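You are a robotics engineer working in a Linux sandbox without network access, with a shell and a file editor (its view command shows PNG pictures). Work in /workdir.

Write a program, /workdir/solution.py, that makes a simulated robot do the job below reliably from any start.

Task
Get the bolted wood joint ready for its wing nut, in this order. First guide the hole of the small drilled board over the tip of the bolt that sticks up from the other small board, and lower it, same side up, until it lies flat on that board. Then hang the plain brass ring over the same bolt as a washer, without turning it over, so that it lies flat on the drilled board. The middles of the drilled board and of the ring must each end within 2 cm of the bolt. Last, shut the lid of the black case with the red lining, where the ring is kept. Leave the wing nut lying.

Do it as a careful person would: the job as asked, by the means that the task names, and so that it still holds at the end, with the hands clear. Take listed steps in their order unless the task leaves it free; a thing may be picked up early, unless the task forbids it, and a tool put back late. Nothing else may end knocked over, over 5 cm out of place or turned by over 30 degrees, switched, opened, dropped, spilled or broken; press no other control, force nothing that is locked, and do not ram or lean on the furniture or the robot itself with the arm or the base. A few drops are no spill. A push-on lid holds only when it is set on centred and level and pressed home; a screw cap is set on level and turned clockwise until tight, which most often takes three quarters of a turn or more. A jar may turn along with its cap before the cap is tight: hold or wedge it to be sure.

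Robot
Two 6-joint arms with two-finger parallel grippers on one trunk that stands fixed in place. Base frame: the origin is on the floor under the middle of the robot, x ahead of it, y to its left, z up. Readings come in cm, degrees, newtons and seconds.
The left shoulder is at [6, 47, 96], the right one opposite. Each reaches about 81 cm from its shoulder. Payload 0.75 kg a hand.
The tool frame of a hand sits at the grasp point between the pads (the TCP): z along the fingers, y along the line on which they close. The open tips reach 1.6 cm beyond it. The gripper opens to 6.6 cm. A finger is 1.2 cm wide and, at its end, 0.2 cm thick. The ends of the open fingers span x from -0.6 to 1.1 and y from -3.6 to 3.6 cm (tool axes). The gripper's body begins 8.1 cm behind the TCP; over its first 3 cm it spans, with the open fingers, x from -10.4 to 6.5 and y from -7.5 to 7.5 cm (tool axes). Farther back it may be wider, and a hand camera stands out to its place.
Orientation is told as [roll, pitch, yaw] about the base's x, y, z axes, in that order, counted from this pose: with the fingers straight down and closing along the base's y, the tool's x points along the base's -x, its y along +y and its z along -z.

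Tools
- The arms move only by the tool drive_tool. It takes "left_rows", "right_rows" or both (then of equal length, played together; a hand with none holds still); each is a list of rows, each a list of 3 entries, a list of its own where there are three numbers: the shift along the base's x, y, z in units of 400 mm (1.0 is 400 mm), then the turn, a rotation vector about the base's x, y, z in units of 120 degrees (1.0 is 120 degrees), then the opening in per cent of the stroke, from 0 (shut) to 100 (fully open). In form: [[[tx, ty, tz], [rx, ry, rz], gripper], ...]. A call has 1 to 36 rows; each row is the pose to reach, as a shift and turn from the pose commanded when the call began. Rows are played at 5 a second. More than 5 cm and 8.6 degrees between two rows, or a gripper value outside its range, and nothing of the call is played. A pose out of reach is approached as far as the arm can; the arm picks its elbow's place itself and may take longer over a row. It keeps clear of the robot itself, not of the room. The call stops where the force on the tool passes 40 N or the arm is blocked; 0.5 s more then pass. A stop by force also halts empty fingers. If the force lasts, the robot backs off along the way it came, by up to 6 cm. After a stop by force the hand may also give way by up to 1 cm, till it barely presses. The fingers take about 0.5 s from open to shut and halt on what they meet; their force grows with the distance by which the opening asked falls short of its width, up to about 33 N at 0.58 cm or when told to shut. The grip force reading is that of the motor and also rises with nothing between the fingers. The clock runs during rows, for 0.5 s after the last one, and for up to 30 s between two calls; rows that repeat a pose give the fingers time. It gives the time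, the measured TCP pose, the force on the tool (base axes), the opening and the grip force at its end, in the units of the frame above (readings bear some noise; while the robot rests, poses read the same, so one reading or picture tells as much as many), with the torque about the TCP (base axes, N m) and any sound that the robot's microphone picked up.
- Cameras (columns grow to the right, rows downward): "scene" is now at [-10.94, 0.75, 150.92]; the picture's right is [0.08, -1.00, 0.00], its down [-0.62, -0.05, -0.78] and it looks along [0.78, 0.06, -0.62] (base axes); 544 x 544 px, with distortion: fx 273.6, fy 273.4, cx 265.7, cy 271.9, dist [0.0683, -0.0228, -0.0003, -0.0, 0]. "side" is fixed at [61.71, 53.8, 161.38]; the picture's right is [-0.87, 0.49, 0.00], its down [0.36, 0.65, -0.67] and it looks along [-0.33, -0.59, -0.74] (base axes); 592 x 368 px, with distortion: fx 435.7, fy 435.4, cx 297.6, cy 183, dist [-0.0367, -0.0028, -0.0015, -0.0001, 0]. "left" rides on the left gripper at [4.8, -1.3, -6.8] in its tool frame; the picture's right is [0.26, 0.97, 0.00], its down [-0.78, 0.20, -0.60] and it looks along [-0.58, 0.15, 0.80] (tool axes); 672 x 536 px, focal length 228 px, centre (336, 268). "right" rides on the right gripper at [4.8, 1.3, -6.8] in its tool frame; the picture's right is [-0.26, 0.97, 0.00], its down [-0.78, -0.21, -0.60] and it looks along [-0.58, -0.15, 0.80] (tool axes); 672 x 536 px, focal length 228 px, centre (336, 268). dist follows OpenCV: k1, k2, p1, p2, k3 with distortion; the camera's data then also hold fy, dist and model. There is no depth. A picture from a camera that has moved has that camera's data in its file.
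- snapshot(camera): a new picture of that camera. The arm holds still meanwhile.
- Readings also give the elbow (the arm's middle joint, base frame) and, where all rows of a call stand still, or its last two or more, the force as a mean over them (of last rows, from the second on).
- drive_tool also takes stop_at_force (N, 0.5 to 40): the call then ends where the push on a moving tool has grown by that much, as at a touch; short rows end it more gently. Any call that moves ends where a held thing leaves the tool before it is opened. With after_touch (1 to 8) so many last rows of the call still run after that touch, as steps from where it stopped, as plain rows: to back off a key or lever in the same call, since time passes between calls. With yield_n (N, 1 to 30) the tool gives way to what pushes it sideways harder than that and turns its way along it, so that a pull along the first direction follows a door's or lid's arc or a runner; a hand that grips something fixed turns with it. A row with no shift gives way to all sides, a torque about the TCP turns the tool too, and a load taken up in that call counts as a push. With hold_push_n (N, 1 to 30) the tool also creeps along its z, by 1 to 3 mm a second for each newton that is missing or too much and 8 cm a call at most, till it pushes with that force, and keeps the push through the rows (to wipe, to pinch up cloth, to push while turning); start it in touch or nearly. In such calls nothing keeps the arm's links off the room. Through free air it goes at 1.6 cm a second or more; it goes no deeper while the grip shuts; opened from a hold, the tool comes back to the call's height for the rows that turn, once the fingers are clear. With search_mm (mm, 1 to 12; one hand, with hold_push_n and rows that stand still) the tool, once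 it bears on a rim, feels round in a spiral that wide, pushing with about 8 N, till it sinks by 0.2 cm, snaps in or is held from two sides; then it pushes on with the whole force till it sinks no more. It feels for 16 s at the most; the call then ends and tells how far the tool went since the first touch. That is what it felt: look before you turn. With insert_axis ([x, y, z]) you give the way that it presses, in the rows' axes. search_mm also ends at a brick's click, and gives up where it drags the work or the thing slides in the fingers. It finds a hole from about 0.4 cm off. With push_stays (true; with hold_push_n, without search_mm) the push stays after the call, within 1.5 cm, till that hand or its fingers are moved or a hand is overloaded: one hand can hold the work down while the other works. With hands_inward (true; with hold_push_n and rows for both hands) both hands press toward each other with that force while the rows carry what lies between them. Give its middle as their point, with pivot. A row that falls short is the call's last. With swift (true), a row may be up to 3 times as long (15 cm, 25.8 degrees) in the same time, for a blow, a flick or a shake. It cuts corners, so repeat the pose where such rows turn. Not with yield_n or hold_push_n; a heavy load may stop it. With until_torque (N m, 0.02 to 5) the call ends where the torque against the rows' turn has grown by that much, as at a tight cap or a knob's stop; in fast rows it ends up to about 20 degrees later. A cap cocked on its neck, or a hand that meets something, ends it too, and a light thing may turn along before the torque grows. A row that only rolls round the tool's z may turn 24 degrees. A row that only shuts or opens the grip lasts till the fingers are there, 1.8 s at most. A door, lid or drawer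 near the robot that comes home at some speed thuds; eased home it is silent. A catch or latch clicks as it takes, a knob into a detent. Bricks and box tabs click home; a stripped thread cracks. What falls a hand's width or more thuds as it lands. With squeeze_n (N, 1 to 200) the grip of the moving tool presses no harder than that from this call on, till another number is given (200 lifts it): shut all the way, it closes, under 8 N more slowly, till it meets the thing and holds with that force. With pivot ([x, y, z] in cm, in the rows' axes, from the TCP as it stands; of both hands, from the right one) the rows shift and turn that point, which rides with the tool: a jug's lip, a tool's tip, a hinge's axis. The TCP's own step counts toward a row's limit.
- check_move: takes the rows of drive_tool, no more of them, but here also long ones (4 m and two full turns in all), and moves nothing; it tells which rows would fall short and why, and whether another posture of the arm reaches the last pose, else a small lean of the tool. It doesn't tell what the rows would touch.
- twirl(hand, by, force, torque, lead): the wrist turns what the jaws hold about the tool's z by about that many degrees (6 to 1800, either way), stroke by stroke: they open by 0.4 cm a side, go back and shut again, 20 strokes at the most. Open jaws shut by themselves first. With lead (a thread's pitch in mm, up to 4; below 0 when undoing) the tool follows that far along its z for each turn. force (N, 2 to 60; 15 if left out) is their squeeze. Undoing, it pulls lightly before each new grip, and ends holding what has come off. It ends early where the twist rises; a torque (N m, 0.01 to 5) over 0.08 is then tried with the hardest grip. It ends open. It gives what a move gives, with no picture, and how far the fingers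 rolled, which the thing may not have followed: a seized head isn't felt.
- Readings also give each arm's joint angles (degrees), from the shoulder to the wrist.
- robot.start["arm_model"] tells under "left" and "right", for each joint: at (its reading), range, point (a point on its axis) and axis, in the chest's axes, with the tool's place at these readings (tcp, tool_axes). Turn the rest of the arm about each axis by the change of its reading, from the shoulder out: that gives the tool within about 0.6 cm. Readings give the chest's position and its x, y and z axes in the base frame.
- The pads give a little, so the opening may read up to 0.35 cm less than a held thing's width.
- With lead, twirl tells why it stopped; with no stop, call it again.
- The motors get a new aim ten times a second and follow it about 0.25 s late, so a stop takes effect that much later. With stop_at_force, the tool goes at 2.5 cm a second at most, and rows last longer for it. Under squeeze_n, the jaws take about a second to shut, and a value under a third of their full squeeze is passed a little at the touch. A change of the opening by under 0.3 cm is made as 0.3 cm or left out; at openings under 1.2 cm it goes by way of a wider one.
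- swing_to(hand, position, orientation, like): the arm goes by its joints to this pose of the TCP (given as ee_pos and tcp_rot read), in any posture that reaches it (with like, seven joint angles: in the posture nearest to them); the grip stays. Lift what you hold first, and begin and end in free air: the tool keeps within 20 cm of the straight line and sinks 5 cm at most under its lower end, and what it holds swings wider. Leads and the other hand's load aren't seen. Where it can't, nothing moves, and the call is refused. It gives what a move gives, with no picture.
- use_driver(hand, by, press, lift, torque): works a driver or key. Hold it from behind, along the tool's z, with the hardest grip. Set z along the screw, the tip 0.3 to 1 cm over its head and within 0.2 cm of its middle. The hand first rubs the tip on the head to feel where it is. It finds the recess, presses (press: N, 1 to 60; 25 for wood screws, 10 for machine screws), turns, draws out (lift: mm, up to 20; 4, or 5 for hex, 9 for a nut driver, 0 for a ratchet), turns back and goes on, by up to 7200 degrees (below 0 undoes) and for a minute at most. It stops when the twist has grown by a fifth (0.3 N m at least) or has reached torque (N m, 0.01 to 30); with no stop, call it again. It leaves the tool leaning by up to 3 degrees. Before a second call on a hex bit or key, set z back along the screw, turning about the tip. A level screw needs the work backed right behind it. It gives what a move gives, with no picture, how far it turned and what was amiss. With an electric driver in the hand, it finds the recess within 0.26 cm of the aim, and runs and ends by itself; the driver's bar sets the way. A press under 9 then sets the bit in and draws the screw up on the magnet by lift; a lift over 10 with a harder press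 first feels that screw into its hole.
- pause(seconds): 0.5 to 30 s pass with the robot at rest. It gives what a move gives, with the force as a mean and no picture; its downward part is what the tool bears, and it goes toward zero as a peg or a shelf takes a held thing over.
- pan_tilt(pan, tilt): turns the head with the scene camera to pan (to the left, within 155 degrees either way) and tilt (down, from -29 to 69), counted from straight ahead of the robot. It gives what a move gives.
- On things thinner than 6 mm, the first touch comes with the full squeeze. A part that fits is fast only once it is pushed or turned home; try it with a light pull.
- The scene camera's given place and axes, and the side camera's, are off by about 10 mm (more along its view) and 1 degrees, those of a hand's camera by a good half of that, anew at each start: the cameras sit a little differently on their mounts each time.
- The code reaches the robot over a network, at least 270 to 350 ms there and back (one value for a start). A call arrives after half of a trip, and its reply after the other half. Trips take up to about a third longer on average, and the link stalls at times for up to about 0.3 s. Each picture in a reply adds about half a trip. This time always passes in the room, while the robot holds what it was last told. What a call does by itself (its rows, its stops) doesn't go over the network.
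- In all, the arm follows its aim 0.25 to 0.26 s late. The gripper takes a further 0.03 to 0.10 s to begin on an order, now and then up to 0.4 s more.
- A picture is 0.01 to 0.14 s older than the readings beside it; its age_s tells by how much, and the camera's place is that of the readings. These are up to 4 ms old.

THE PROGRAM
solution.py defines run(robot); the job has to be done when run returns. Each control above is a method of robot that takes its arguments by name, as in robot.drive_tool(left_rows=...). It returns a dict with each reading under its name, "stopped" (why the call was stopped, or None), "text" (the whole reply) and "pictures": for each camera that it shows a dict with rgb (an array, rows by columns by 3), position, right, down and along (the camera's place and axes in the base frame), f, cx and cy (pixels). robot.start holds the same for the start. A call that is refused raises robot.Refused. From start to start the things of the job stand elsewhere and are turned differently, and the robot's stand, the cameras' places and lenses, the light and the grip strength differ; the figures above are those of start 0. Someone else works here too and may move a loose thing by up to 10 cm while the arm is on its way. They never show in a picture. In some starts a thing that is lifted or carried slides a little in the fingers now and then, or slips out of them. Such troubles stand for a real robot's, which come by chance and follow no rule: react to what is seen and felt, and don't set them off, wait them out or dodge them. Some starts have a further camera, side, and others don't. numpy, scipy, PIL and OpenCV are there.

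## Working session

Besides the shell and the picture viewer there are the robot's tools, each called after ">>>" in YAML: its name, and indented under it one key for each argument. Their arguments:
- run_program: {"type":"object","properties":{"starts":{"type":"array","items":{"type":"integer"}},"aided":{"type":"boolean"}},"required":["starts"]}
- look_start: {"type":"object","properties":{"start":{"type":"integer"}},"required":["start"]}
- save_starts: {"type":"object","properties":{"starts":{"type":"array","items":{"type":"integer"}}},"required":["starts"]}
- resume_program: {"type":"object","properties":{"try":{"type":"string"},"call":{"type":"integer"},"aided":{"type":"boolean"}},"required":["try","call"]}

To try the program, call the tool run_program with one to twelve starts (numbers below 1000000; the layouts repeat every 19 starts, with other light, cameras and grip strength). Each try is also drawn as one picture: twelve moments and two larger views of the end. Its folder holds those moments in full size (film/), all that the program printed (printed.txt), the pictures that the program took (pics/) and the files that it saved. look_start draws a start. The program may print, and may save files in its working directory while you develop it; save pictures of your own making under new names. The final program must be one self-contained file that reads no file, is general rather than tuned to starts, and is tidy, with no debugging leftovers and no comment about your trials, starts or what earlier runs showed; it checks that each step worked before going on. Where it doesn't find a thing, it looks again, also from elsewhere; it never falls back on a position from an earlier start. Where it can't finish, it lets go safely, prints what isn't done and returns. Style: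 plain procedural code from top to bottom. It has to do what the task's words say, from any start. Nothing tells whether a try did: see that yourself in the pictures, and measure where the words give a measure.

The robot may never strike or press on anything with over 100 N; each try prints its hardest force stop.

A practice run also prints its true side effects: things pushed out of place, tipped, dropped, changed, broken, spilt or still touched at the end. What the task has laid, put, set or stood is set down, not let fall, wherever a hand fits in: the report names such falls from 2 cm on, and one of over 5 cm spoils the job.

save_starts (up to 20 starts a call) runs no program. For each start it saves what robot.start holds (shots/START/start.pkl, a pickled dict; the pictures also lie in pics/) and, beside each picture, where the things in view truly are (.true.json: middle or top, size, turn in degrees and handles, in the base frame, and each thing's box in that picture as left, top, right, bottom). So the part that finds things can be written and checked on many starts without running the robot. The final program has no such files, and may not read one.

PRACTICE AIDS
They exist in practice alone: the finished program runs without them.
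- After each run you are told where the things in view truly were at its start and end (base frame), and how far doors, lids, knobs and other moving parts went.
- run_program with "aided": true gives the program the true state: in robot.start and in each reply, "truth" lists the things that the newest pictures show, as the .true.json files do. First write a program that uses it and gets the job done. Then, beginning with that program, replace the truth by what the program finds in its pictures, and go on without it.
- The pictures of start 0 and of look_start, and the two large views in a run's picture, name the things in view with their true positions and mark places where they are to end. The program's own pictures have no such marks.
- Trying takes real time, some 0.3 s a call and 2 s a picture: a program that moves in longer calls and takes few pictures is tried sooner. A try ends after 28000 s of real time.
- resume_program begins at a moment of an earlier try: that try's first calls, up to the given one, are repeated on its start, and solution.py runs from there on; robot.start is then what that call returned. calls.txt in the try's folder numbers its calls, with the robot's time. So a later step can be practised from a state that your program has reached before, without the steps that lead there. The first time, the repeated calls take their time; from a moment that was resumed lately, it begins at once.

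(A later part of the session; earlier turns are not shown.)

View /workdir/v/a.png

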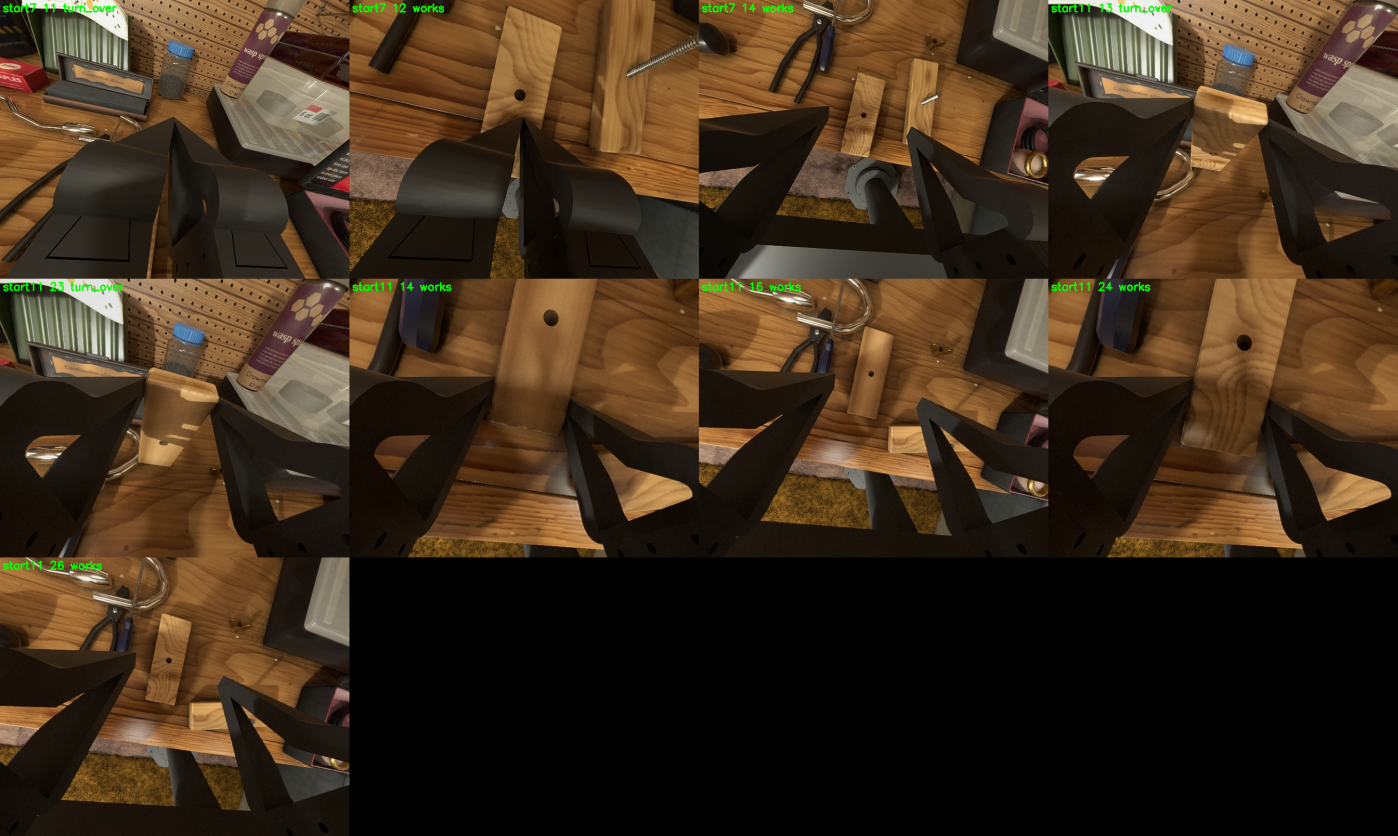

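```bash
cd /workdir && wc -l dev/p*.py && cat dev/p1_motion.py
```

```text
  186 dev/p1_motion.py
  226 dev/p2_vision.py
  216 dev/p3_things.py
  550 dev/p4_task.py
 1178 total
"""Readies a bolted wood joint for its wing nut.

The left hand puts the drilled board over the bolt and lays the brass ring on it, steered by its own camera.
The right hand then lets the case's lid down and presses it home. Lengths are in cm, angles in degrees.
"""

from types import SimpleNamespace

import cv2
import numpy as np
from scipy.ndimage import gaussian_filter1d
from scipy.optimize import least_squares
from scipy.spatial.transform import Rotation
from scipy.special import expit

UP = np.array([0.0, 0.0, 1.0])
FINGERS_DOWN = np.diag([-1.0, 1.0, -1.0])
JOINTS = [0, 1, 3, 4, 5, 6]
ARM_LENGTH, HAND_LENGTH, STROKE = 58.3, 20.0, 6.6   # shoulder to wrist with the elbow still bent, wrist to grasp point, opening
PLAY = np.array([0.11, 1.2, 0.27, 0.06, 0.06, 0.06])   # degrees by which friction holds each joint back


class Trouble(Exception):
    """A step cannot be finished."""


# ---------------------------------------------------------------- geometry

def turn(vector):
    return Rotation.from_rotvec(vector, degrees=True).as_matrix()


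def turn_between(start, end):
    return Rotation.from_matrix(end @ start.T).as_rotvec(degrees=True)


def level(heading):
    return np.array([np.cos(np.radians(heading)), np.sin(np.radians(heading)), 0.0])


def bearing(vector):
    return np.degrees(np.arctan2(vector[1], vector[0]))


def length(vector):
    return np.linalg.norm(vector, axis=-1)


def attitude(heading, lean, spin=0.0):
    """Tool axes with the fingers leaning toward heading; a spin of 180 puts the camera on top."""
    return turn(UP * heading) @ turn([0, -lean, 0]) @ FINGERS_DOWN @ turn(UP * spin)


# ---------------------------------------------------------------- arms

def make_arm(robot, name):
    model = robot.start["arm_model"][name]
    chest, axes = np.array(robot.start["chest position"]), np.array(robot.start["chest axes"])
    arm = SimpleNamespace(
        robot=robot, name=name, grip=100, slack=np.zeros(6), skew=np.eye(3), bench=80.0, held=None, heard="",
        zero=np.array(model["at"])[JOINTS], limits=np.array(model["range"])[JOINTS],
        points=np.array(model["point"])[JOINTS] @ axes + chest, axes=np.array(model["axis"])[JOINTS] @ axes,
        tcp=np.array(model["tcp"]) @ axes + chest,
        tool=Rotation.from_matrix((np.array(model["tool_axes"]) @ axes).T).as_matrix())
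    arm.shoulder = arm.points[1]
    take_readings(arm, robot.start)
    return arm


def forward(arm, q):
    """Tool position, tool axes and Jacobian at the joint angles q."""
    R, shift, axes, points = np.eye(3), np.zeros(3), [], []
    for axis, point, step in zip(arm.axes, arm.points, turn(arm.axes * (q - arm.zero)[:, None])):
        axes.append(R @ axis)
        points.append(R @ point + shift)
        shift = shift + R @ (point - step @ point)
        R = R @ step
    p = R @ arm.tcp + shift
    return p, R @ arm.tool, np.vstack([np.radians(np.cross(axes, p - np.array(points))).T, np.transpose(axes)])


def inverse(arm, p, R, q):
    """Joint angles near q for a tool pose, or None where it is out of reach."""
    for _ in range(40):
        at, axes, jacobian = forward(arm, q)
        error = np.r_[p - at, turn_between(axes, R)]
        if length(error) < 0.002:
            return q if np.all((q > arm.limits[:, 0]) & (q < arm.limits[:, 1])) else None
        step = np.linalg.solve(jacobian.T @ jacobian + 1e-5 * np.eye(6), jacobian.T @ error)
        q = q + step * min(1.0, 15 / np.abs(step).max())
    return None


def take_readings(arm, reply):
    arm.reply = reply
    arm.p = np.array(reply[arm.name + "_ee_pos"], float)
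    read = Rotation.from_euler("xyz", reply[arm.name + "_tcp_rot"], degrees=True).as_matrix() @ FINGERS_DOWN
    q = np.array(reply[arm.name + "_joint angles"], float)[JOINTS]
    finer = inverse(arm, arm.p, read, q)
    arm.q = q if finer is None or np.abs(finer - q).max() > 1 else finer
    arm.R = arm.skew @ read
    arm.opening = reply[arm.name + "_opening"]
    arm.heard += str(reply.get("heard") or "")


def play(arm, commands, **options):
    """Drives through a list of joint commands; tells whether all of them were played."""
    here = arm.q + arm.slack
    for first in range(0, len(commands), 36):
        p0, R0, _ = forward(arm, here)
        rows = []
        for here in commands[first:first + 36]:
            p, R, _ = forward(arm, here)
            rows.append([((p - p0) / 40).tolist(), (turn_between(R0, R) / 120).tolist(), float(arm.grip)])
        take_readings(arm, arm.robot.drive_tool(**{arm.name + "_rows": rows}, **options))
        if arm.reply["stopped"]:
            arm.slack = np.zeros(6)
            return False
    return True


def line(arm, p, R, step):
    """Joint angles along the straight way to a pose."""
    p0, R0, _ = forward(arm, arm.q)
    swing = turn_between(R0, arm.skew.T @ R)
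    count = int(np.ceil(max(length(p - p0) / step, length(swing) / (2.2 * step), 1)))
    path = [arm.q]
    for share in np.arange(1, count + 1) / count:
        path.append(inverse(arm, p0 + share * (p - p0), turn(share * swing) @ R0, path[-1]))
        if path[-1] is None:
            raise Trouble(f"the {arm.name} arm does not reach {np.round(p, 1).tolist()}")
    return path


def go(arm, p, R, step=2.0, rest=0):
    """Moves straight to a pose, leading each joint by its play; tells whether it went unhindered."""
    path = line(arm, np.array(p, float), R, step)
    slack, commands = arm.slack, []
    for before, q in zip(path, path[1:]):
        slack = np.clip(slack + 12 * (q - before), -PLAY, PLAY)
        commands.append(q + slack)
    done = play(arm, commands + commands[-1:] * rest)
    MOVES.append((arm.name, path[0], path[-1], arm.slack, slack, arm.q, len(commands), rest, done, sys._getframe(2).f_code.co_name, arm.reply["t"]))  # DEV
    if done:
        arm.slack = slack
    return done


def grip(arm, opening, squeeze=200):
    arm.grip = opening
    play(arm, [arm.q + arm.slack] * (4 if squeeze > 8 else 12), squeeze_n=squeeze)


def check_hold(arm):
    if arm.held is not None and arm.opening < 3:
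        raise Trouble("the thing slipped out of the fingers")


def travel(arm, p, R, step=2.0):
    """Moves through free air, and once more where the first move ends far off."""
    for _ in range(2):
        unhindered = go(arm, p, R, step, rest=1)
        check_hold(arm)
        if not unhindered:
            raise Trouble(f"the {arm.name} hand was stopped: {arm.reply['stopped']}")
        if length(arm.p - p) < 0.6:
            return


def within_reach(arm, p, R):
    """The point nearest to p, level with it, that the arm reaches with these tool axes."""
    wrist = p - HAND_LENGTH * R[:, 2] - arm.shoulder
    room = np.sqrt(max(ARM_LENGTH ** 2 - wrist[2] ** 2, 0))
    return p - max(length(wrist[:2]) - room, 0) * level(bearing(wrist))


def rise(arm, height, step=1.5):
    if arm.p[2] < height - 0.5:
        travel(arm, within_reach(arm, np.r_[arm.p[:2], height], arm.R), arm.R, step)


def push(arm, shift, rows=4):
    """Shifts the commanded pose, however far the tool lags behind it; tells whether it went unhindered."""
    steps = [[(shift * k / rows / 40).tolist(), [0, 0, 0], float(arm.grip)] for k in range(1, rows + 1)]
    take_readings(arm, arm.robot.drive_tool(**{arm.name + "_rows": steps}))
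    return not arm.reply["stopped"]
```

```bash
cd /workdir && cat dev/p4_task.py
```

```text
# ---------------------------------------------------------------- looking round and handling

LEAN = 30.0   # with this lean the hand's camera looks straight down past the fingertips
OVERHEAD = attitude(0, LEAN, 180)
SURVEY = [(38, 14), (44, 16), (42, 20)]
LOOKOUTS = [(31, 16), (38, 14), (30, 6), (44, 16), (32, 26), (38, 4), (46, 26), (46, 6)]
STANDPOINTS = [(10, 5), (30, 7), (0, 8)]   # from where the joint is checked: degrees round it, cm back from it


def set_up(left, scene):
    """Clears the view, turns the left hand's camera to the top, measures how it sits and looks for the boards."""
    travel(scene.right, [22, -30, 116], attitude(0, 0))
    note_camera(scene.right)
    travel(left, [34, 14, 110], attitude(0, 10, 90))
    travel(left, [36, 12, 105], OVERHEAD)
    note_camera(left)
    pictures = []
    for spot in SURVEY:
        travel(left, [*spot, left.bench + 20], OVERHEAD)
        pictures.append(snapshot(left))
    find_lens(left, [make_view(left, picture) for picture in pictures])
    for _ in range(2):
        find_skew(left, [make_view(left, picture) for picture in pictures])
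    log("skew", turn_between(np.eye(3), left.skew), left.bench, left.lens.at)  # DEV
    for picture in pictures[::-1]:
        view = make_view(left, picture)
        scene.drilled = scene.drilled or see_drilled(left, view)
        scene.bolted = scene.bolted or see_bolted(left, view)


def search(arm, find, name):
    """Looks for a thing from where the hand is, then from each lookout."""
    thing = find(look(arm))
    for spot in LOOKOUTS:
        if thing is not None:
            return thing
        rise(arm, arm.bench + 20)
        travel(arm, [*spot, arm.bench + 20], OVERHEAD)
        thing = find(look(arm))
    if thing is None:
        raise Trouble(f"{name} was not found")
    return thing


def least_heading(arm, p):
    """The heading farthest to the right that the wrist allows at p with the camera on top."""
    return bearing(p - arm.shoulder) + 12


def lean_for(arm, places):
    """The lean with which the arm reaches out to all these places."""
    beyond = max(length((p - arm.shoulder)[:2]) for p in places) - ARM_LENGTH
    return max(LEAN, np.degrees(np.arcsin(np.clip(beyond / HAND_LENGTH, 0, 0.8))))


def close_in(arm, thing, grasp, follow, heights):
    """Comes down on a thing by stages, looking after each, and starts over where it has been moved."""
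    stage, tolerance = 0, 0.2
    for _ in range(20):
        aim = grasp(thing)
        travel(arm, aim.at + heights[stage] * UP, aim.axes, step=2.0 if heights[stage] > 3 else 0.8)
        before, thing = thing, follow(look(arm), thing)
        if thing is None:
            break
        off = grasp(thing).at + heights[stage] * UP - arm.p
        log("  close", heights[stage], thing.at, np.degrees(thing.axes[:2, 2]), off)  # DEV
        if length(thing.at - before.at) > 1.5:
            rise(arm, aim.at[2] + heights[0])
            stage = 0
        elif stage < len(heights) - 1:
            stage += length(off[:2]) < 0.4 + 0.3 * heights[stage + 1]
        elif np.abs(off).max() < tolerance:
            return thing
        else:
            tolerance = min(tolerance + 0.05, 0.45)
    raise Trouble("the hand could not close in")


def take(arm, thing, width):
    """Shuts the fingers on a thing of this width and notes how it sits in the hand."""
    arm.origin = pose(arm.p, arm.R)
    grip(arm, 0)
    log("  grip", arm.opening)  # DEV
    if abs(arm.opening - width) > 0.4:
        raise Trouble("the grasp missed")
    across = -arm.origin.axes[:, 1]
    ahead = np.cross(across, thing.axes[:, 2])
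    ahead /= length(ahead)
    arm.held = relative(pose(thing.at, np.c_[ahead, across, np.cross(ahead, across)]), arm.origin)
    arm.held.at[1] = 0.0


def carry(arm, at, heading, step=2.0):
    """Brings the held thing, level, to a place and heading."""
    R = turn(UP * heading) @ arm.held.axes.T
    travel(arm, at - R @ arm.held.at, R, step)


def sink(arm, at, heading, step):
    """Lets the held thing down toward a place; tells by how much it stays above it."""
    R = turn(UP * heading) @ arm.held.axes.T
    go(arm, at - R @ arm.held.at, R, step, rest=1)
    check_hold(arm)
    return (arm.p + arm.R @ arm.held.at - at)[2]


def set_down(arm, at, heading):
    """Lowers the held thing till it bears lightly at this place, and lets go of it."""
    for allowed in (0.7, 1.3):
        above = sink(arm, at - 0.4 * UP, heading, 0.4) - 0.4
        log("  lower", above, dev_offset())  # DEV
        if above < allowed:
            look(arm)  # DEV
            return release(arm)
    raise Trouble("the thing did not go down")


def release(arm):
    """Opens the fingers a little, lifts them off the thing and rises clear."""
    grip(arm, min(100, 100 * (arm.opening + 1.6) / STROKE))
    arm.held = None
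    rise(arm, arm.p[2] + 2.5, step=0.6)
    arm.grip = 100
    rise(arm, max(arm.p[2] + 1, arm.bench + 14))


def let_go(arm):
    """Sets what the hand holds back where it was taken, opens the fingers and rises clear."""
    try:
        if arm.held is not None and arm.opening > 3:
            height = max(arm.bench + 10, arm.origin.at[2] + 3)
            rise(arm, height, step=1.0)
            travel(arm, np.r_[arm.origin.at[:2], height], arm.origin.axes)
            go(arm, arm.origin.at, arm.origin.axes, step=0.8, rest=1)
    finally:
        release(arm)


def works(action, arm, *arguments):
    """Tells whether an action ends without trouble."""
    try:
        action(arm, *arguments)
    except (Trouble, arm.robot.Refused, ValueError, cv2.error) as trouble:
        print(f"{action.__name__}: {trouble}")
        look(LEFT[-1])  # DEV
        log("TROUBLE", action.__name__, trouble, arm.reply["t"], arm.p, arm.opening, arm.heard, truth("drilled board"), truth("brass ring"))  # DEV
        return False
    return True


def achieve(step, check, arm, scene):
    """Does a step till its check passes; after trouble it lets go and begins again, a few times."""
    for _ in range(6):
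        if not works(step, arm, scene):
            works(let_go, arm)
        if works(check, arm, scene):
            return True
    return False


# ---------------------------------------------------------------- the drilled board

def see_drilled(arm, view, last=None):
    return find_board(view, DRILLED_LENGTH, 0, arm.bench + BOARD_THICKNESS, last)


def see_propped(arm, view, last=None):
    return find_board(view, DRILLED_LENGTH, 0, arm.bench + 1.75 * BOARD_THICKNESS, last)


def see_bolted(arm, view, last=None):
    return find_board(view, BOLTED_LENGTH, BOLT_HEIGHT, arm.bench + BOARD_THICKNESS, last)


def see_joint(arm, view, last=None):
    return find_board(view, DRILLED_LENGTH, BOLT_HEIGHT - BOARD_THICKNESS, arm.bench + 2 * BOARD_THICKNESS, last)


def look_past_board(arm):
    """Looks, follows the board's slides in the fingers and masks it."""
    view = look(arm)
    board = fit_board(view, attached(arm.held, view.hand), DRILLED_LENGTH, [1, 0.1, 1, 0.1, 3, 0.1], hole=True)
    log("    held", relative(board, view.hand).at, np.degrees(board.axes[:2, 2]), np.array(board.match))  # DEV
    if agreement(board) > 0.55:
        arm.held = relative(board, view.hand)
    board = attached(arm.held, view.hand)
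    corners = np.array([[a * DRILLED_LENGTH / 2, b * BOARD_WIDTH / 2, 0] for a in (-1, 1) for b in (-1, 1)])
    hide(view, board.at + corners @ board.axes.T)
    return view


def take_board(arm, board, bolted):
    """Grasps the drilled board across its middle, the camera over the hole; gives its pose with the grain of its top."""
    def grasp(board):
        least = least_heading(arm, board.at)
        heading = max(least, (bearing(board.axes[:, 0]) - least + 25) % 180 + least - 25)
        lean = min(lean_for(arm, [board.at, bolted.at]), 40)
        ahead = np.clip((attitude(0, lean, 180) @ arm.lens.at)[0], -0.6, 0.9)
        return attached(pose(-ahead * level(heading), attitude(heading, lean, 180)), pose(board.at, turn(slant(board))))

    def follow(view, last):
        found = see_drilled(arm, view, last) or see_propped(arm, view, last)
        if found is not None:
            grains.append(grain_of(view, found))
            return found
        hole, contrast = find_mark(view, last.at, 0)
        return last if grains and contrast > 1 and length(hole - last.at) < 0.4 else None

    grains = []
    board = close_in(arm, board, grasp, follow, (11, 5, 2.2, 0))
    if length(slant(board)) < 1 and board.at[2] < arm.bench + 1.55 * BOARD_THICKNESS:
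        arm.bench = board.at[2] - BOARD_THICKNESS
    take(arm, board, BOARD_WIDTH)
    taken = attached(arm.held, look_past_board(arm).hand)
    taken.grains = grains
    return taken


def turn_over(arm, home):
    """Lays the board where it first lay, lifts it lightly by its far end till it hangs, stands it up and lays it over."""
    heading = bearing(home.axes[:, 0])
    carry(arm, home.at + 8 * UP, heading)
    set_down(arm, home.at, heading)
    end, foot = home.at + 4.8 * level(heading), home.at + 6.8 * level(heading) - BOARD_THICKNESS * UP
    R = attitude(heading, lean_for(arm, [end]), 180)
    travel(arm, end + 4 * UP, R)
    travel(arm, end, R, step=0.6)
    grip(arm, 0, squeeze=3)
    rise(arm, foot[2] + 14.5, step=1.0)
    travel(arm, foot + 14.5 * UP, attitude(heading, 80, 180))
    look(arm); log("  hung", arm.p, truth("drilled board"))  # DEV
    for angle in (0, 15, 35, 60, 82):
        spoke = turn(-angle * level(heading + 90)) @ UP
        go(arm, foot + 11.4 * spoke, attitude(heading, 25 + 55 * spoke[2], 180), step=0.8, rest=1)


def clear_heading(arm, view, bolted):
    """The heading, within reach, at which the held board has most room beyond the bolt."""
    least = least_heading(arm, bolted.at)
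    above = np.r_[bolted.at[:2], arm.p[2]]
    clutter = (~view.wood | (view.gold > 0.12)) * view.open
    spots = np.array([[a, b, 0] for a in np.arange(4, 8.6, 0.25) for b in np.arange(-3.75, 3.8, 0.25)])

    def crowding(heading):
        covered = np.nan_to_num(sample(clutter, project(view, bolted.at + spots @ turn(UP * heading).T)))
        short = length(above - within_reach(arm, above, turn(UP * heading) @ arm.held.axes.T))
        return covered.mean() + 0.001 * abs(heading - least - 15) + short

    return min(least + np.arange(0, 90, 5), key=crowding)


def sight_from_side(arm, thing, see, look_past, height):
    """Finds a board again from beside it, where the held thing does not hide it; gives it and the view."""
    for shift in ([-2, 13, 0], [-2, 13, 0], [-7, 13, 2], [-7, 7, 7], [-2, 17, 7], [-2, 13, 0]):
        spot = np.r_[thing.at[:2], height] + shift
        carry(arm, spot, max(-10, least_heading(arm, spot)))
        view = look_past(arm)
        found = see(arm, view, thing)
        if found is not None and length(found.at - thing.at) < 3:
            return found, view
        thing = found or thing
    raise Trouble("the bolt was lost from sight")


def hover(arm, tip, gap, heading):
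    """Holds the hole this far over the tip's supposed place; gives the tip as seen through it and how far off it is."""
    carry(arm, tip + (BOARD_THICKNESS + gap) * UP, heading, step=2.0 if gap > 1.2 else 0.5)
    view = look_past_board(arm)
    board = attached(arm.held, view.hand)
    mouth = board.at - BOARD_THICKNESS * board.axes[:, 2]
    aside = find_tip(view, board, max(mouth[2] - tip[2], 0))
    log("  hover", gap, mouth - tip, aside, dev_offset())  # DEV
    return (None, np.inf) if aside is None else (np.r_[(mouth + aside)[:2], tip[2]], length(aside))


def spot_tip(arm, guess, heading):
    """Peers through the hole at and round the tip's supposed place; gives its true place, or None."""
    sight = turn(UP * heading) @ relative(arm.lens, arm.held).at
    middle = guess + sight * [1, 1, 0] * (BOARD_THICKNESS / 2 + 2.0) / sight[2]
    for shift in [0 * UP] + [0.8 * level(heading + angle) for angle in (90, 180, 270, 0)]:
        tip, _ = hover(arm, middle + shift, 2.0, heading)
        if tip is not None:
            return tip
    return None


def thread(arm, guess, heading):
    """Lines the hole up with the bolt's tip on the way down and sinks it on; gives the tip's place, or None."""
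    for _ in range(12):
        tip = spot_tip(arm, guess, heading)
        if tip is None:
            return None
        for gap in (1.1, 0.85, 0.65, 0.5):
            guess = tip
            tip, off = hover(arm, guess, gap, heading)
            if tip is None or off < 0.15:
                break
        if off < 0.15 and all(sink(arm, tip + (BOARD_THICKNESS - depth) * UP, heading, 0.25) < 0.45 for depth in (0.7, 1.5)):
            return tip
    raise Trouble("the hole did not go over the bolt")


def mount_board(arm, scene):
    """Puts the drilled board over the bolt."""
    scene.bolted = scene.bolted or search(arm, lambda view: see_bolted(arm, view), "the board with the bolt")
    scene.drilled = scene.drilled or search(arm, lambda view: see_drilled(arm, view), "the drilled board")
    taken = take_board(arm, scene.drilled, scene.bolted)
    scene.home = scene.home or taken
    top = arm.bench + BOARD_THICKNESS
    height = top + BOLT_HEIGHT + BOARD_THICKNESS + 2.1
    rise(arm, height)
    if not same_face(scene.home.grains, taken.grains):
        turn_over(arm, scene.home)
        raise Trouble("the drilled board had fallen on its other face")
    for _ in range(4):
        last, scene.bolted = scene.bolted, None
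        scene.bolted, view = sight_from_side(arm, last, see_bolted, look_past_board, height)
        heading = clear_heading(arm, view, scene.bolted)
        log("bolt", scene.bolted.at, scene.bolted.mark, heading)  # DEV
        tip = thread(arm, np.r_[scene.bolted.mark[:2], top + BOLT_HEIGHT], heading)
        if tip is not None:
            scene.joint = pose(np.r_[tip[:2], top + BOARD_THICKNESS], turn(UP * heading))
            return set_down(arm, scene.joint.at, heading)
        rise(arm, height)
    raise Trouble("the bolt did not show through the hole")


def step_back(arm, joint, swing, back):
    """Takes the empty hand to where it sees the joint and its bolt at a slant."""
    heading = least_heading(arm, joint.at) + swing
    travel(arm, joint.at - back * level(heading) + 9 * UP, attitude(heading, LEAN, 180))


def check_board(arm, scene):
    """Finds the drilled board and checks from close by that it lies on the other one with the bolt through it."""
    def see_anywhere(view):
        return see_drilled(arm, view) or see_joint(arm, view, scene.joint) or see_propped(arm, view)

    scene.drilled = None
    for standpoint in STANDPOINTS:
        if scene.joint is not None:
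            step_back(arm, scene.joint, *standpoint)
        board = search(arm, see_anywhere, "the drilled board")
        if not board.bolt:
            scene.drilled = board
            break
        scene.joint = board
        if length(board.at - arm.p) < 14:
            return
    raise Trouble("the drilled board is not on the bolt")


# ---------------------------------------------------------------- the ring

def sight_case(arm):
    """Finds the open case and leaves the hand over its near corner; gives the case and the view."""
    height = arm.bench + CASE_HEIGHT
    rise(arm, arm.bench + 18)
    red = search(arm, lambda view: lining_seen(view, height), "the case")
    for back, up in ((13, 13), (13, 13), (17, 15), (11, 17)):
        spot = red - back * level(least_heading(arm, red) + 4) + up * UP
        aim = spot + 7 * level(least_heading(arm, red))
        R = attitude(least_heading(arm, aim), lean_for(arm, [aim]), 180)
        travel(arm, within_reach(arm, spot, R), R)
        view = look(arm)
        case = find_case(view, height)
        if case is not None:
            return case, view
        again = lining_seen(view, height)
        red = red if again is None else again
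    raise Trouble("the case was not found")


def take_ring(arm, ring, joint):
    """Grasps the ring across its outside with the fingertips."""
    def grasp(ring):
        heading = least_heading(arm, ring.at)
        R = attitude(heading, lean_for(arm, [ring.at, joint.at]), 180)
        return pose(ring.at - 0.18 * level(heading) - 0.5 * UP - R @ finger_corners(0, 0, 0)[2], R)

    ring = close_in(arm, ring, grasp, lambda view, last: find_ring(view, [last.at[2]], last), (4.5, 1.8, 0))
    log("  ring true", truth("brass ring") and ring.at - truth("brass ring")["centre"], arm.bench - 80)  # DEV
    take(arm, pose(ring.at, np.eye(3)), 2 * RING_RADIUS)


def look_past_ring(arm):
    """Looks, follows the ring's slides in the fingers and masks it."""
    view = look(arm)
    ring = fit_ring(view, attached(arm.held, view.hand), [1, 0.1, 1, 0.1, 3, 0.01])
    log("  held ring", relative(ring, view.hand).at - arm.held.at, np.degrees(ring.axes[:2, 2]), ring.match)  # DEV
    if ring.match[0] > 0.6:
        arm.held.at = relative(ring, view.hand).at
    hide(view, attached(arm.held, view.hand).at + circle(RING_RADIUS, 0, 16)[:, 0])
    return view


def sight_joint(arm, joint):
    """Finds the joint again with the ring in hand: by its outline from above, or else by its bolt from the side."""
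    carry(arm, joint.at + 4.5 * UP, least_heading(arm, joint.at) + 5)
    found = fit_board(look_past_ring(arm), joint, DRILLED_LENGTH)
    log("  joint below", found.at - joint.at, found.match, found.shown)  # DEV
    if agreement(found) > 0.6:
        return found
    return sight_from_side(arm, joint, see_joint, look_past_ring, joint.at[2] + 6)[0]


def hang_ring(arm, scene):
    """Takes the ring and lays it round the bolt."""
    scene.case, view = sight_case(arm)
    ring = find_ring(view, [scene.case.at[2] + RING_THICKNESS / 2])
    if ring is None:
        ring = search(arm, lambda view: find_ring(view, arm.bench + RING_THICKNESS / 2 + np.array([0, 1.9, 3.8, 5])), "the ring")
    take_ring(arm, ring, scene.joint)
    rise(arm, max(arm.p[2] + 3, arm.bench + 9), step=0.8)
    scene.joint = sight_joint(arm, scene.joint)
    heading = least_heading(arm, scene.joint.at) + 5
    carry(arm, scene.joint.at + 4 * UP, heading)
    set_down(arm, scene.joint.at + RING_THICKNESS / 2 * UP, heading)


def check_ring(arm, scene):
    """Checks that the ring lies flat on the drilled board, round the bolt."""
    place = pose(scene.joint.at + RING_THICKNESS / 2 * UP, np.eye(3))
    for standpoint in STANDPOINTS:
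        step_back(arm, scene.joint, *standpoint)
        ring = find_ring(look(arm), [place.at[2]], place)
        log("  ring laid", ring and ring.at - place.at)  # DEV
        if ring is not None and length((ring.at - place.at)[:2]) < RING_BORE and abs(ring.at[2] - place.at[2]) < 0.9:
            return
    raise Trouble("the ring is not round the bolt")


# ---------------------------------------------------------------- the lid

def watch_case(arm, case):
    """Takes the hand to the side of the case, out of the other hand's way, and looks at it."""
    rise(arm, arm.bench + 18)
    travel(arm, np.r_[case.at[:2] + [-8, 30], arm.bench + 20], attitude(-28, 45, 180))
    return look(arm)


def on_lid(case, angle, along, out):
    """A point of the lid, opened by this angle: so far along from the hinge and so far out from its rim."""
    back = level(bearing(case.axes[:, 1] * np.sign(case.axes[:, 1] @ case.at)))
    aside = np.cross(UP, back)
    return case.at + LID_LENGTH / 2 * back + aside + turn(aside * angle) @ (out * UP - along * back)


def turn_to_lid(arm, case):
    """Takes the hand high in front of the case, its fingers set to close across the lid; gives the tool's axes."""
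    hinge = on_lid(case, 0, 0, 0)
    back = hinge - on_lid(case, 0, 1, 0)
    down = attitude(bearing(hinge + 8 * back - arm.shoulder), 33)[:, 2]
    far = np.cross(down, np.cross(UP, back))
    far /= length(far)
    R = np.c_[np.cross(down, far), -far, down]
    rise(arm, hinge[2] + 20)
    travel(arm, hinge - 20 * back + 4 * np.cross(UP, back) + 27 * UP, R)
    return R


def sight_rim(arm, case):
    """Finds the case with this hand's own camera, and from its level rim how the hand is really turned."""
    heading = bearing(turn_to_lid(arm, case)[:, 2]) - 5
    for along, out in ((17.5, 15), (20, 18), (15, 19)):
        travel(arm, on_lid(case, 0, along, out), attitude(heading, 33, 180))
        picture, found = snapshot(arm), case
        for _ in range(2):
            found = found and find_case(make_view(arm, picture), case.at[2], found)
            if found is not None:
                arm.skew = turn(-slant(found)) @ arm.skew
        log("  rim", found and (found.at - case.at, slant(found), found.at - truth("red-lined case")["centre"]), turn_between(np.eye(3), arm.skew))  # DEV
        if found is not None:
            return pose(np.r_[found.at[:2], (found.at[2] + case.at[2]) / 2], turn(UP * bearing(found.axes[:, 0])))
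    raise Trouble("the case was not found")


def straddle_lid(arm, case, R):
    """Sinks the open fingers over the lid's edge, and tries farther or nearer where one of them lands on it."""
    back = on_lid(case, 0, 0, 0) - on_lid(case, 0, 1, 0)
    start = on_lid(case, LID_OPEN, LID_LENGTH, LID_DEPTH) + 2 * back - 2 * UP - 1.6 * R[:, 2] + STROKE / 2 * R[:, 1]
    for shift in (0, 1.5, -1.5, 3):
        travel(arm, start + shift * back + 6 * UP, R)
        go(arm, start + shift * back, R, step=0.6, rest=1)
        log("  straddle", shift, arm.p - start)  # DEV
        if arm.p[2] < start[2] + 1.2:
            return pose(case.at + shift * back, case.axes)
        rise(arm, start[2] + 6)
    raise Trouble("the fingers did not go over the lid")


def ease_down(arm, case, R):
    """Tips the lid with the far finger and lets it down on the near one."""
    back, down, far = on_lid(case, 0, 0, 0) - on_lid(case, 0, 1, 0), R[:, 2], -R[:, 1]
    for angle in (95, 82, 70):
        go(arm, on_lid(case, angle, LID_LENGTH, LID_DEPTH) + 1.2 * down - STROKE / 2 * far, R, step=1.0)
    for angle in (45, 30, 15):
        go(arm, on_lid(case, angle, LID_LENGTH, 0) + 0.4 * down + STROKE / 2 * far, R, step=1.0)
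    go(arm, arm.p - 3.5 * back - 0.5 * UP, R, step=0.4)
    travel(arm, arm.p + 4 * UP, R)


def press_home(arm, case):
    """Presses on the lid's front with shut fingers, harder and harder, till its catch clicks."""
    arm.grip = 0
    R = attitude(bearing(case.at - arm.shoulder), 10)
    travel(arm, on_lid(case, 0, LID_LENGTH - 1.8, LID_DEPTH + 2.5) - 1.6 * R[:, 2], R)
    for shift in [1.5] + [0.6] * 18:
        if "click" in arm.heard or not push(arm, -shift * UP):
            break
        log("  press", arm.p, arm.reply["right_wrist_force"], arm.heard)  # DEV
    push(arm, 14 * UP, 12)


def shut_lid(arm, scene):
    """Shuts the lid with this hand while the left one watches."""
    view = watch_case(scene.left, scene.case)
    log("  open", stands_open(view, scene.case))  # DEV
    if not scene.lowered or stands_open(view, scene.case):
        arm.grip = 100
        scene.case = sight_rim(arm, scene.case)
        R = turn_to_lid(arm, scene.case)
        scene.case = straddle_lid(arm, scene.case, R)
        ease_down(arm, scene.case, R)
        scene.lowered = True
        if stands_open(look(scene.left), scene.case):
            raise Trouble("the lid did not come down")
    press_home(arm, scene.case)


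def check_lid(arm, scene):
    """Checks that the catch has clicked and that no lining shows."""
    if "click" not in arm.heard or stands_open(look(scene.left), scene.case):
        raise Trouble("the lid is not shut")


def run(robot):
    left, right = make_arm(robot, "left"), make_arm(robot, "right")
    dev_start(robot, left)  # DEV
    scene = SimpleNamespace(left=left, right=right, drilled=None, home=None, bolted=None, joint=None, case=None, lowered=False)
    steps = [("putting the drilled board on the bolt", mount_board, check_board, left),
             ("hanging the ring on the bolt", hang_ring, check_ring, left),
             ("shutting the lid", shut_lid, check_lid, right)]
    if works(set_up, left, scene):
        while steps and achieve(*steps[0][1:], scene):
            steps.pop(0)
    if steps:
        print("Not done:", ", ".join(step[0] for step in steps))
```

```bash
cd /workdir && ls; ls dev; cat dev/exp10.py dev/exp11.py dev/dbg.py dev/tr.sh dev/lg.sh build.sh final.sh; ls -d */ | head -50
```

```text
build.sh
dev
final.sh
mont.py
pics
runs
shots
solution.py
start0
summ.py
v
zoom.py
an1.py
an2.py
an3.py
ba.py
dbg.py
ed.py
exp1.py
exp10.py
exp11.py
exp2.py
exp3.py
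exp4.py
exp5.py
exp6.py
exp7.py
exp8.py
exp9.py
fing.py
lg.sh
lib0.py
off.py
old_p4_012.txt
old_p4_014.txt
old_p4_015.txt
old_p4_018.txt
p1_motion.py
p2_vision.py
p3_things.py
p4_task.py
show.py
t1.py
t10.py
t11.py
t12.py
t13.py
t14.py
t2.py
t20.pkl
t20.py
t21.py
t22.py
t23.py
t24.py
t25.py
t26.py
t27.py
t28.py
t29.py
t3.py
t30.py
t31.py
t32.py
t33.pkl
t33.py
t34.py
t4.py
t5.py
t6.py
t7.py
t8.py
t9.py
tr.sh
vis0.py


_same = same_face
FORCED = []
def same_face(a, b):
    if not FORCED:
        FORCED.append(1); return False
    return _same(a, b)
def hang_ring(arm, scene): raise SystemExit
def _run(robot):
    del FORCED[:]
    left, right = make_arm(robot, "left"), make_arm(robot, "right")
    dev_start(robot, left)
    scene = SimpleNamespace(left=left, right=right, drilled=None, home=None, bolted=None, joint=None, case=None, lowered=False)
    set_up(left, scene)
    achieve(mount_board, check_board, left, scene)


_spot = spot_tip
FORCED = []
def spot_tip(arm, guess, heading):
    if not FORCED:
        FORCED.append(1)
        rng = np.random.default_rng(int(abs(arm.robot.start['left_ee_pos'][0] * 1000 + arm.robot.start['pictures']['scene']['f'] * 1000)) + SEED)
        d = rng.uniform(0.3, 8)
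        carry(arm, guess + [-0.15 * d, d, BOARD_THICKNESS + 2], heading)
        log("DROP", d)
        grip(arm, 100); grip(arm, 0); check_hold(arm)
    return _spot(arm, guess, heading)
SEED = 0
def _run(robot):
    del FORCED[:]
    left, right = make_arm(robot, "left"), make_arm(robot, "right")
    dev_start(robot, left)
    scene = SimpleNamespace(left=left, right=right, drilled=None, home=None, bolted=None, joint=None, case=None, lowered=False)
    set_up(left, scene)
    print(achieve(mount_board, check_board, left, scene))
    look(left); log("END", truth("drilled board"))


import pickle, time, sys
PICS = []
MOVES = []
LOG = None
np.set_printoptions(precision=2, suppress=True, linewidth=220, legacy='1.25')
def log(*a):
    print(*[round(x, 2) if isinstance(x, float) else x for x in a], file=LOG, flush=True)
LEFT = []
def dev_start(robot, left):
    global LOG
    LEFT.append(left)
    LOG = open('log.txt', 'w')
def snapshot(arm):
    r = arm.robot.snapshot(camera=arm.name)
    f = sys._getframe(1)
    while f.f_code.co_name in ('look', 'look_past_board', 'look_past_ring'): f = f.f_back
    p = dict(r['pictures'][arm.name]); p['cam'] = arm.name; p['tag'] = f.f_code.co_name
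    p['read'] = {k: v for k, v in r.items() if k != 'pictures'}
    p['last'] = {k: v for k, v in arm.reply.items() if k != 'pictures'}
    p['state'] = {k: getattr(arm, k) for k in ('skew', 'bench', 'lens', 'eye', 'held') if hasattr(arm, k)}
    q = dict(p); q['rgb'] = cv2.imencode('.png', np.asarray(p['rgb']), [cv2.IMWRITE_PNG_COMPRESSION, 1])[1]
    PICS.append(q)
    log(f"  [pic {len(PICS) - 1} {p['tag']}] t={arm.reply['t']}")
    return p
def truth(name):
    for p in PICS[::-1]:
        for t in p['read'].get('truth', []):
            if t['name'] == name:
                return t
def dev_offset():
    a, b = truth('drilled board'), truth('board with bolt')
    return a and b and ('true', np.array(b['centre']) - a['centre'] + [0, 0, 4.05], a['tilt'])
def dump(robot):
    start = dict(robot.start); start['pictures'] = {k: {a: b for a, b in v.items() if a != 'rgb'} for k, v in start.get('pictures', {}).items()}
    pickle.dump(dict(pics=PICS, start=start, moves=MOVES), open('data.pkl', 'wb'))
    del PICS[:], MOVES[:]
_run = run
def run(robot):
    try:
        _run(robot)
    finally:
        dump(robot)
#!/bin/bash
cd /workdir/runs
for d in $1_start*; do echo "$d hov $(grep -c '^  hover' $d/log.txt) none $(grep '^  hover' $d/log.txt | grep -c None) close $(grep -c '^  close' $d/log.txt) bolt $(grep -c '^bolt' $d/log.txt) press $(grep -c '^  press' $d/log.txt) $(grep '^skew' $d/log.txt | cut -d')' -f2 | cut -d']' -f1)]"; ../dev/lg.sh $d TROUBLE 900 | sed -E "s/the left hand was stopped: //; s/; the commanded pose is now the measured one//; s/\(the readings are from after the stop\)//; s/'(name|size|box|handles|kind)': ('[^']*'|\[[^]]*\]),? ?//g; s/'//g" | cut -c1-260; done
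#!/bin/bash
# lg.sh run [pattern]
awk '/\[pic/{p=$2; next} {print p, $0}' /workdir/runs/$1/log.txt | grep -E "${2:-.}" | cut -c1-${3:-150}
#!/bin/bash
# development build
cd /workdir; cat dev/p[0-9]_*.py dev/dbg.py ${1:+dev/$1.py} > solution.py; python3 -m pyflakes solution.py 2>/dev/null | head; python3 -c "import ast;ast.parse(open('/workdir/solution.py').read())"
#!/bin/bash
cd /workdir; cat dev/p[0-9]_*.py | grep -v '# DEV$' > solution.py; python3 -m pyflakes solution.py; python3 -c "import ast;ast.parse(open('/workdir/solution.py').read())"; wc -l solution.py
dev/
pics/
runs/
shots/
start0/
v/
```

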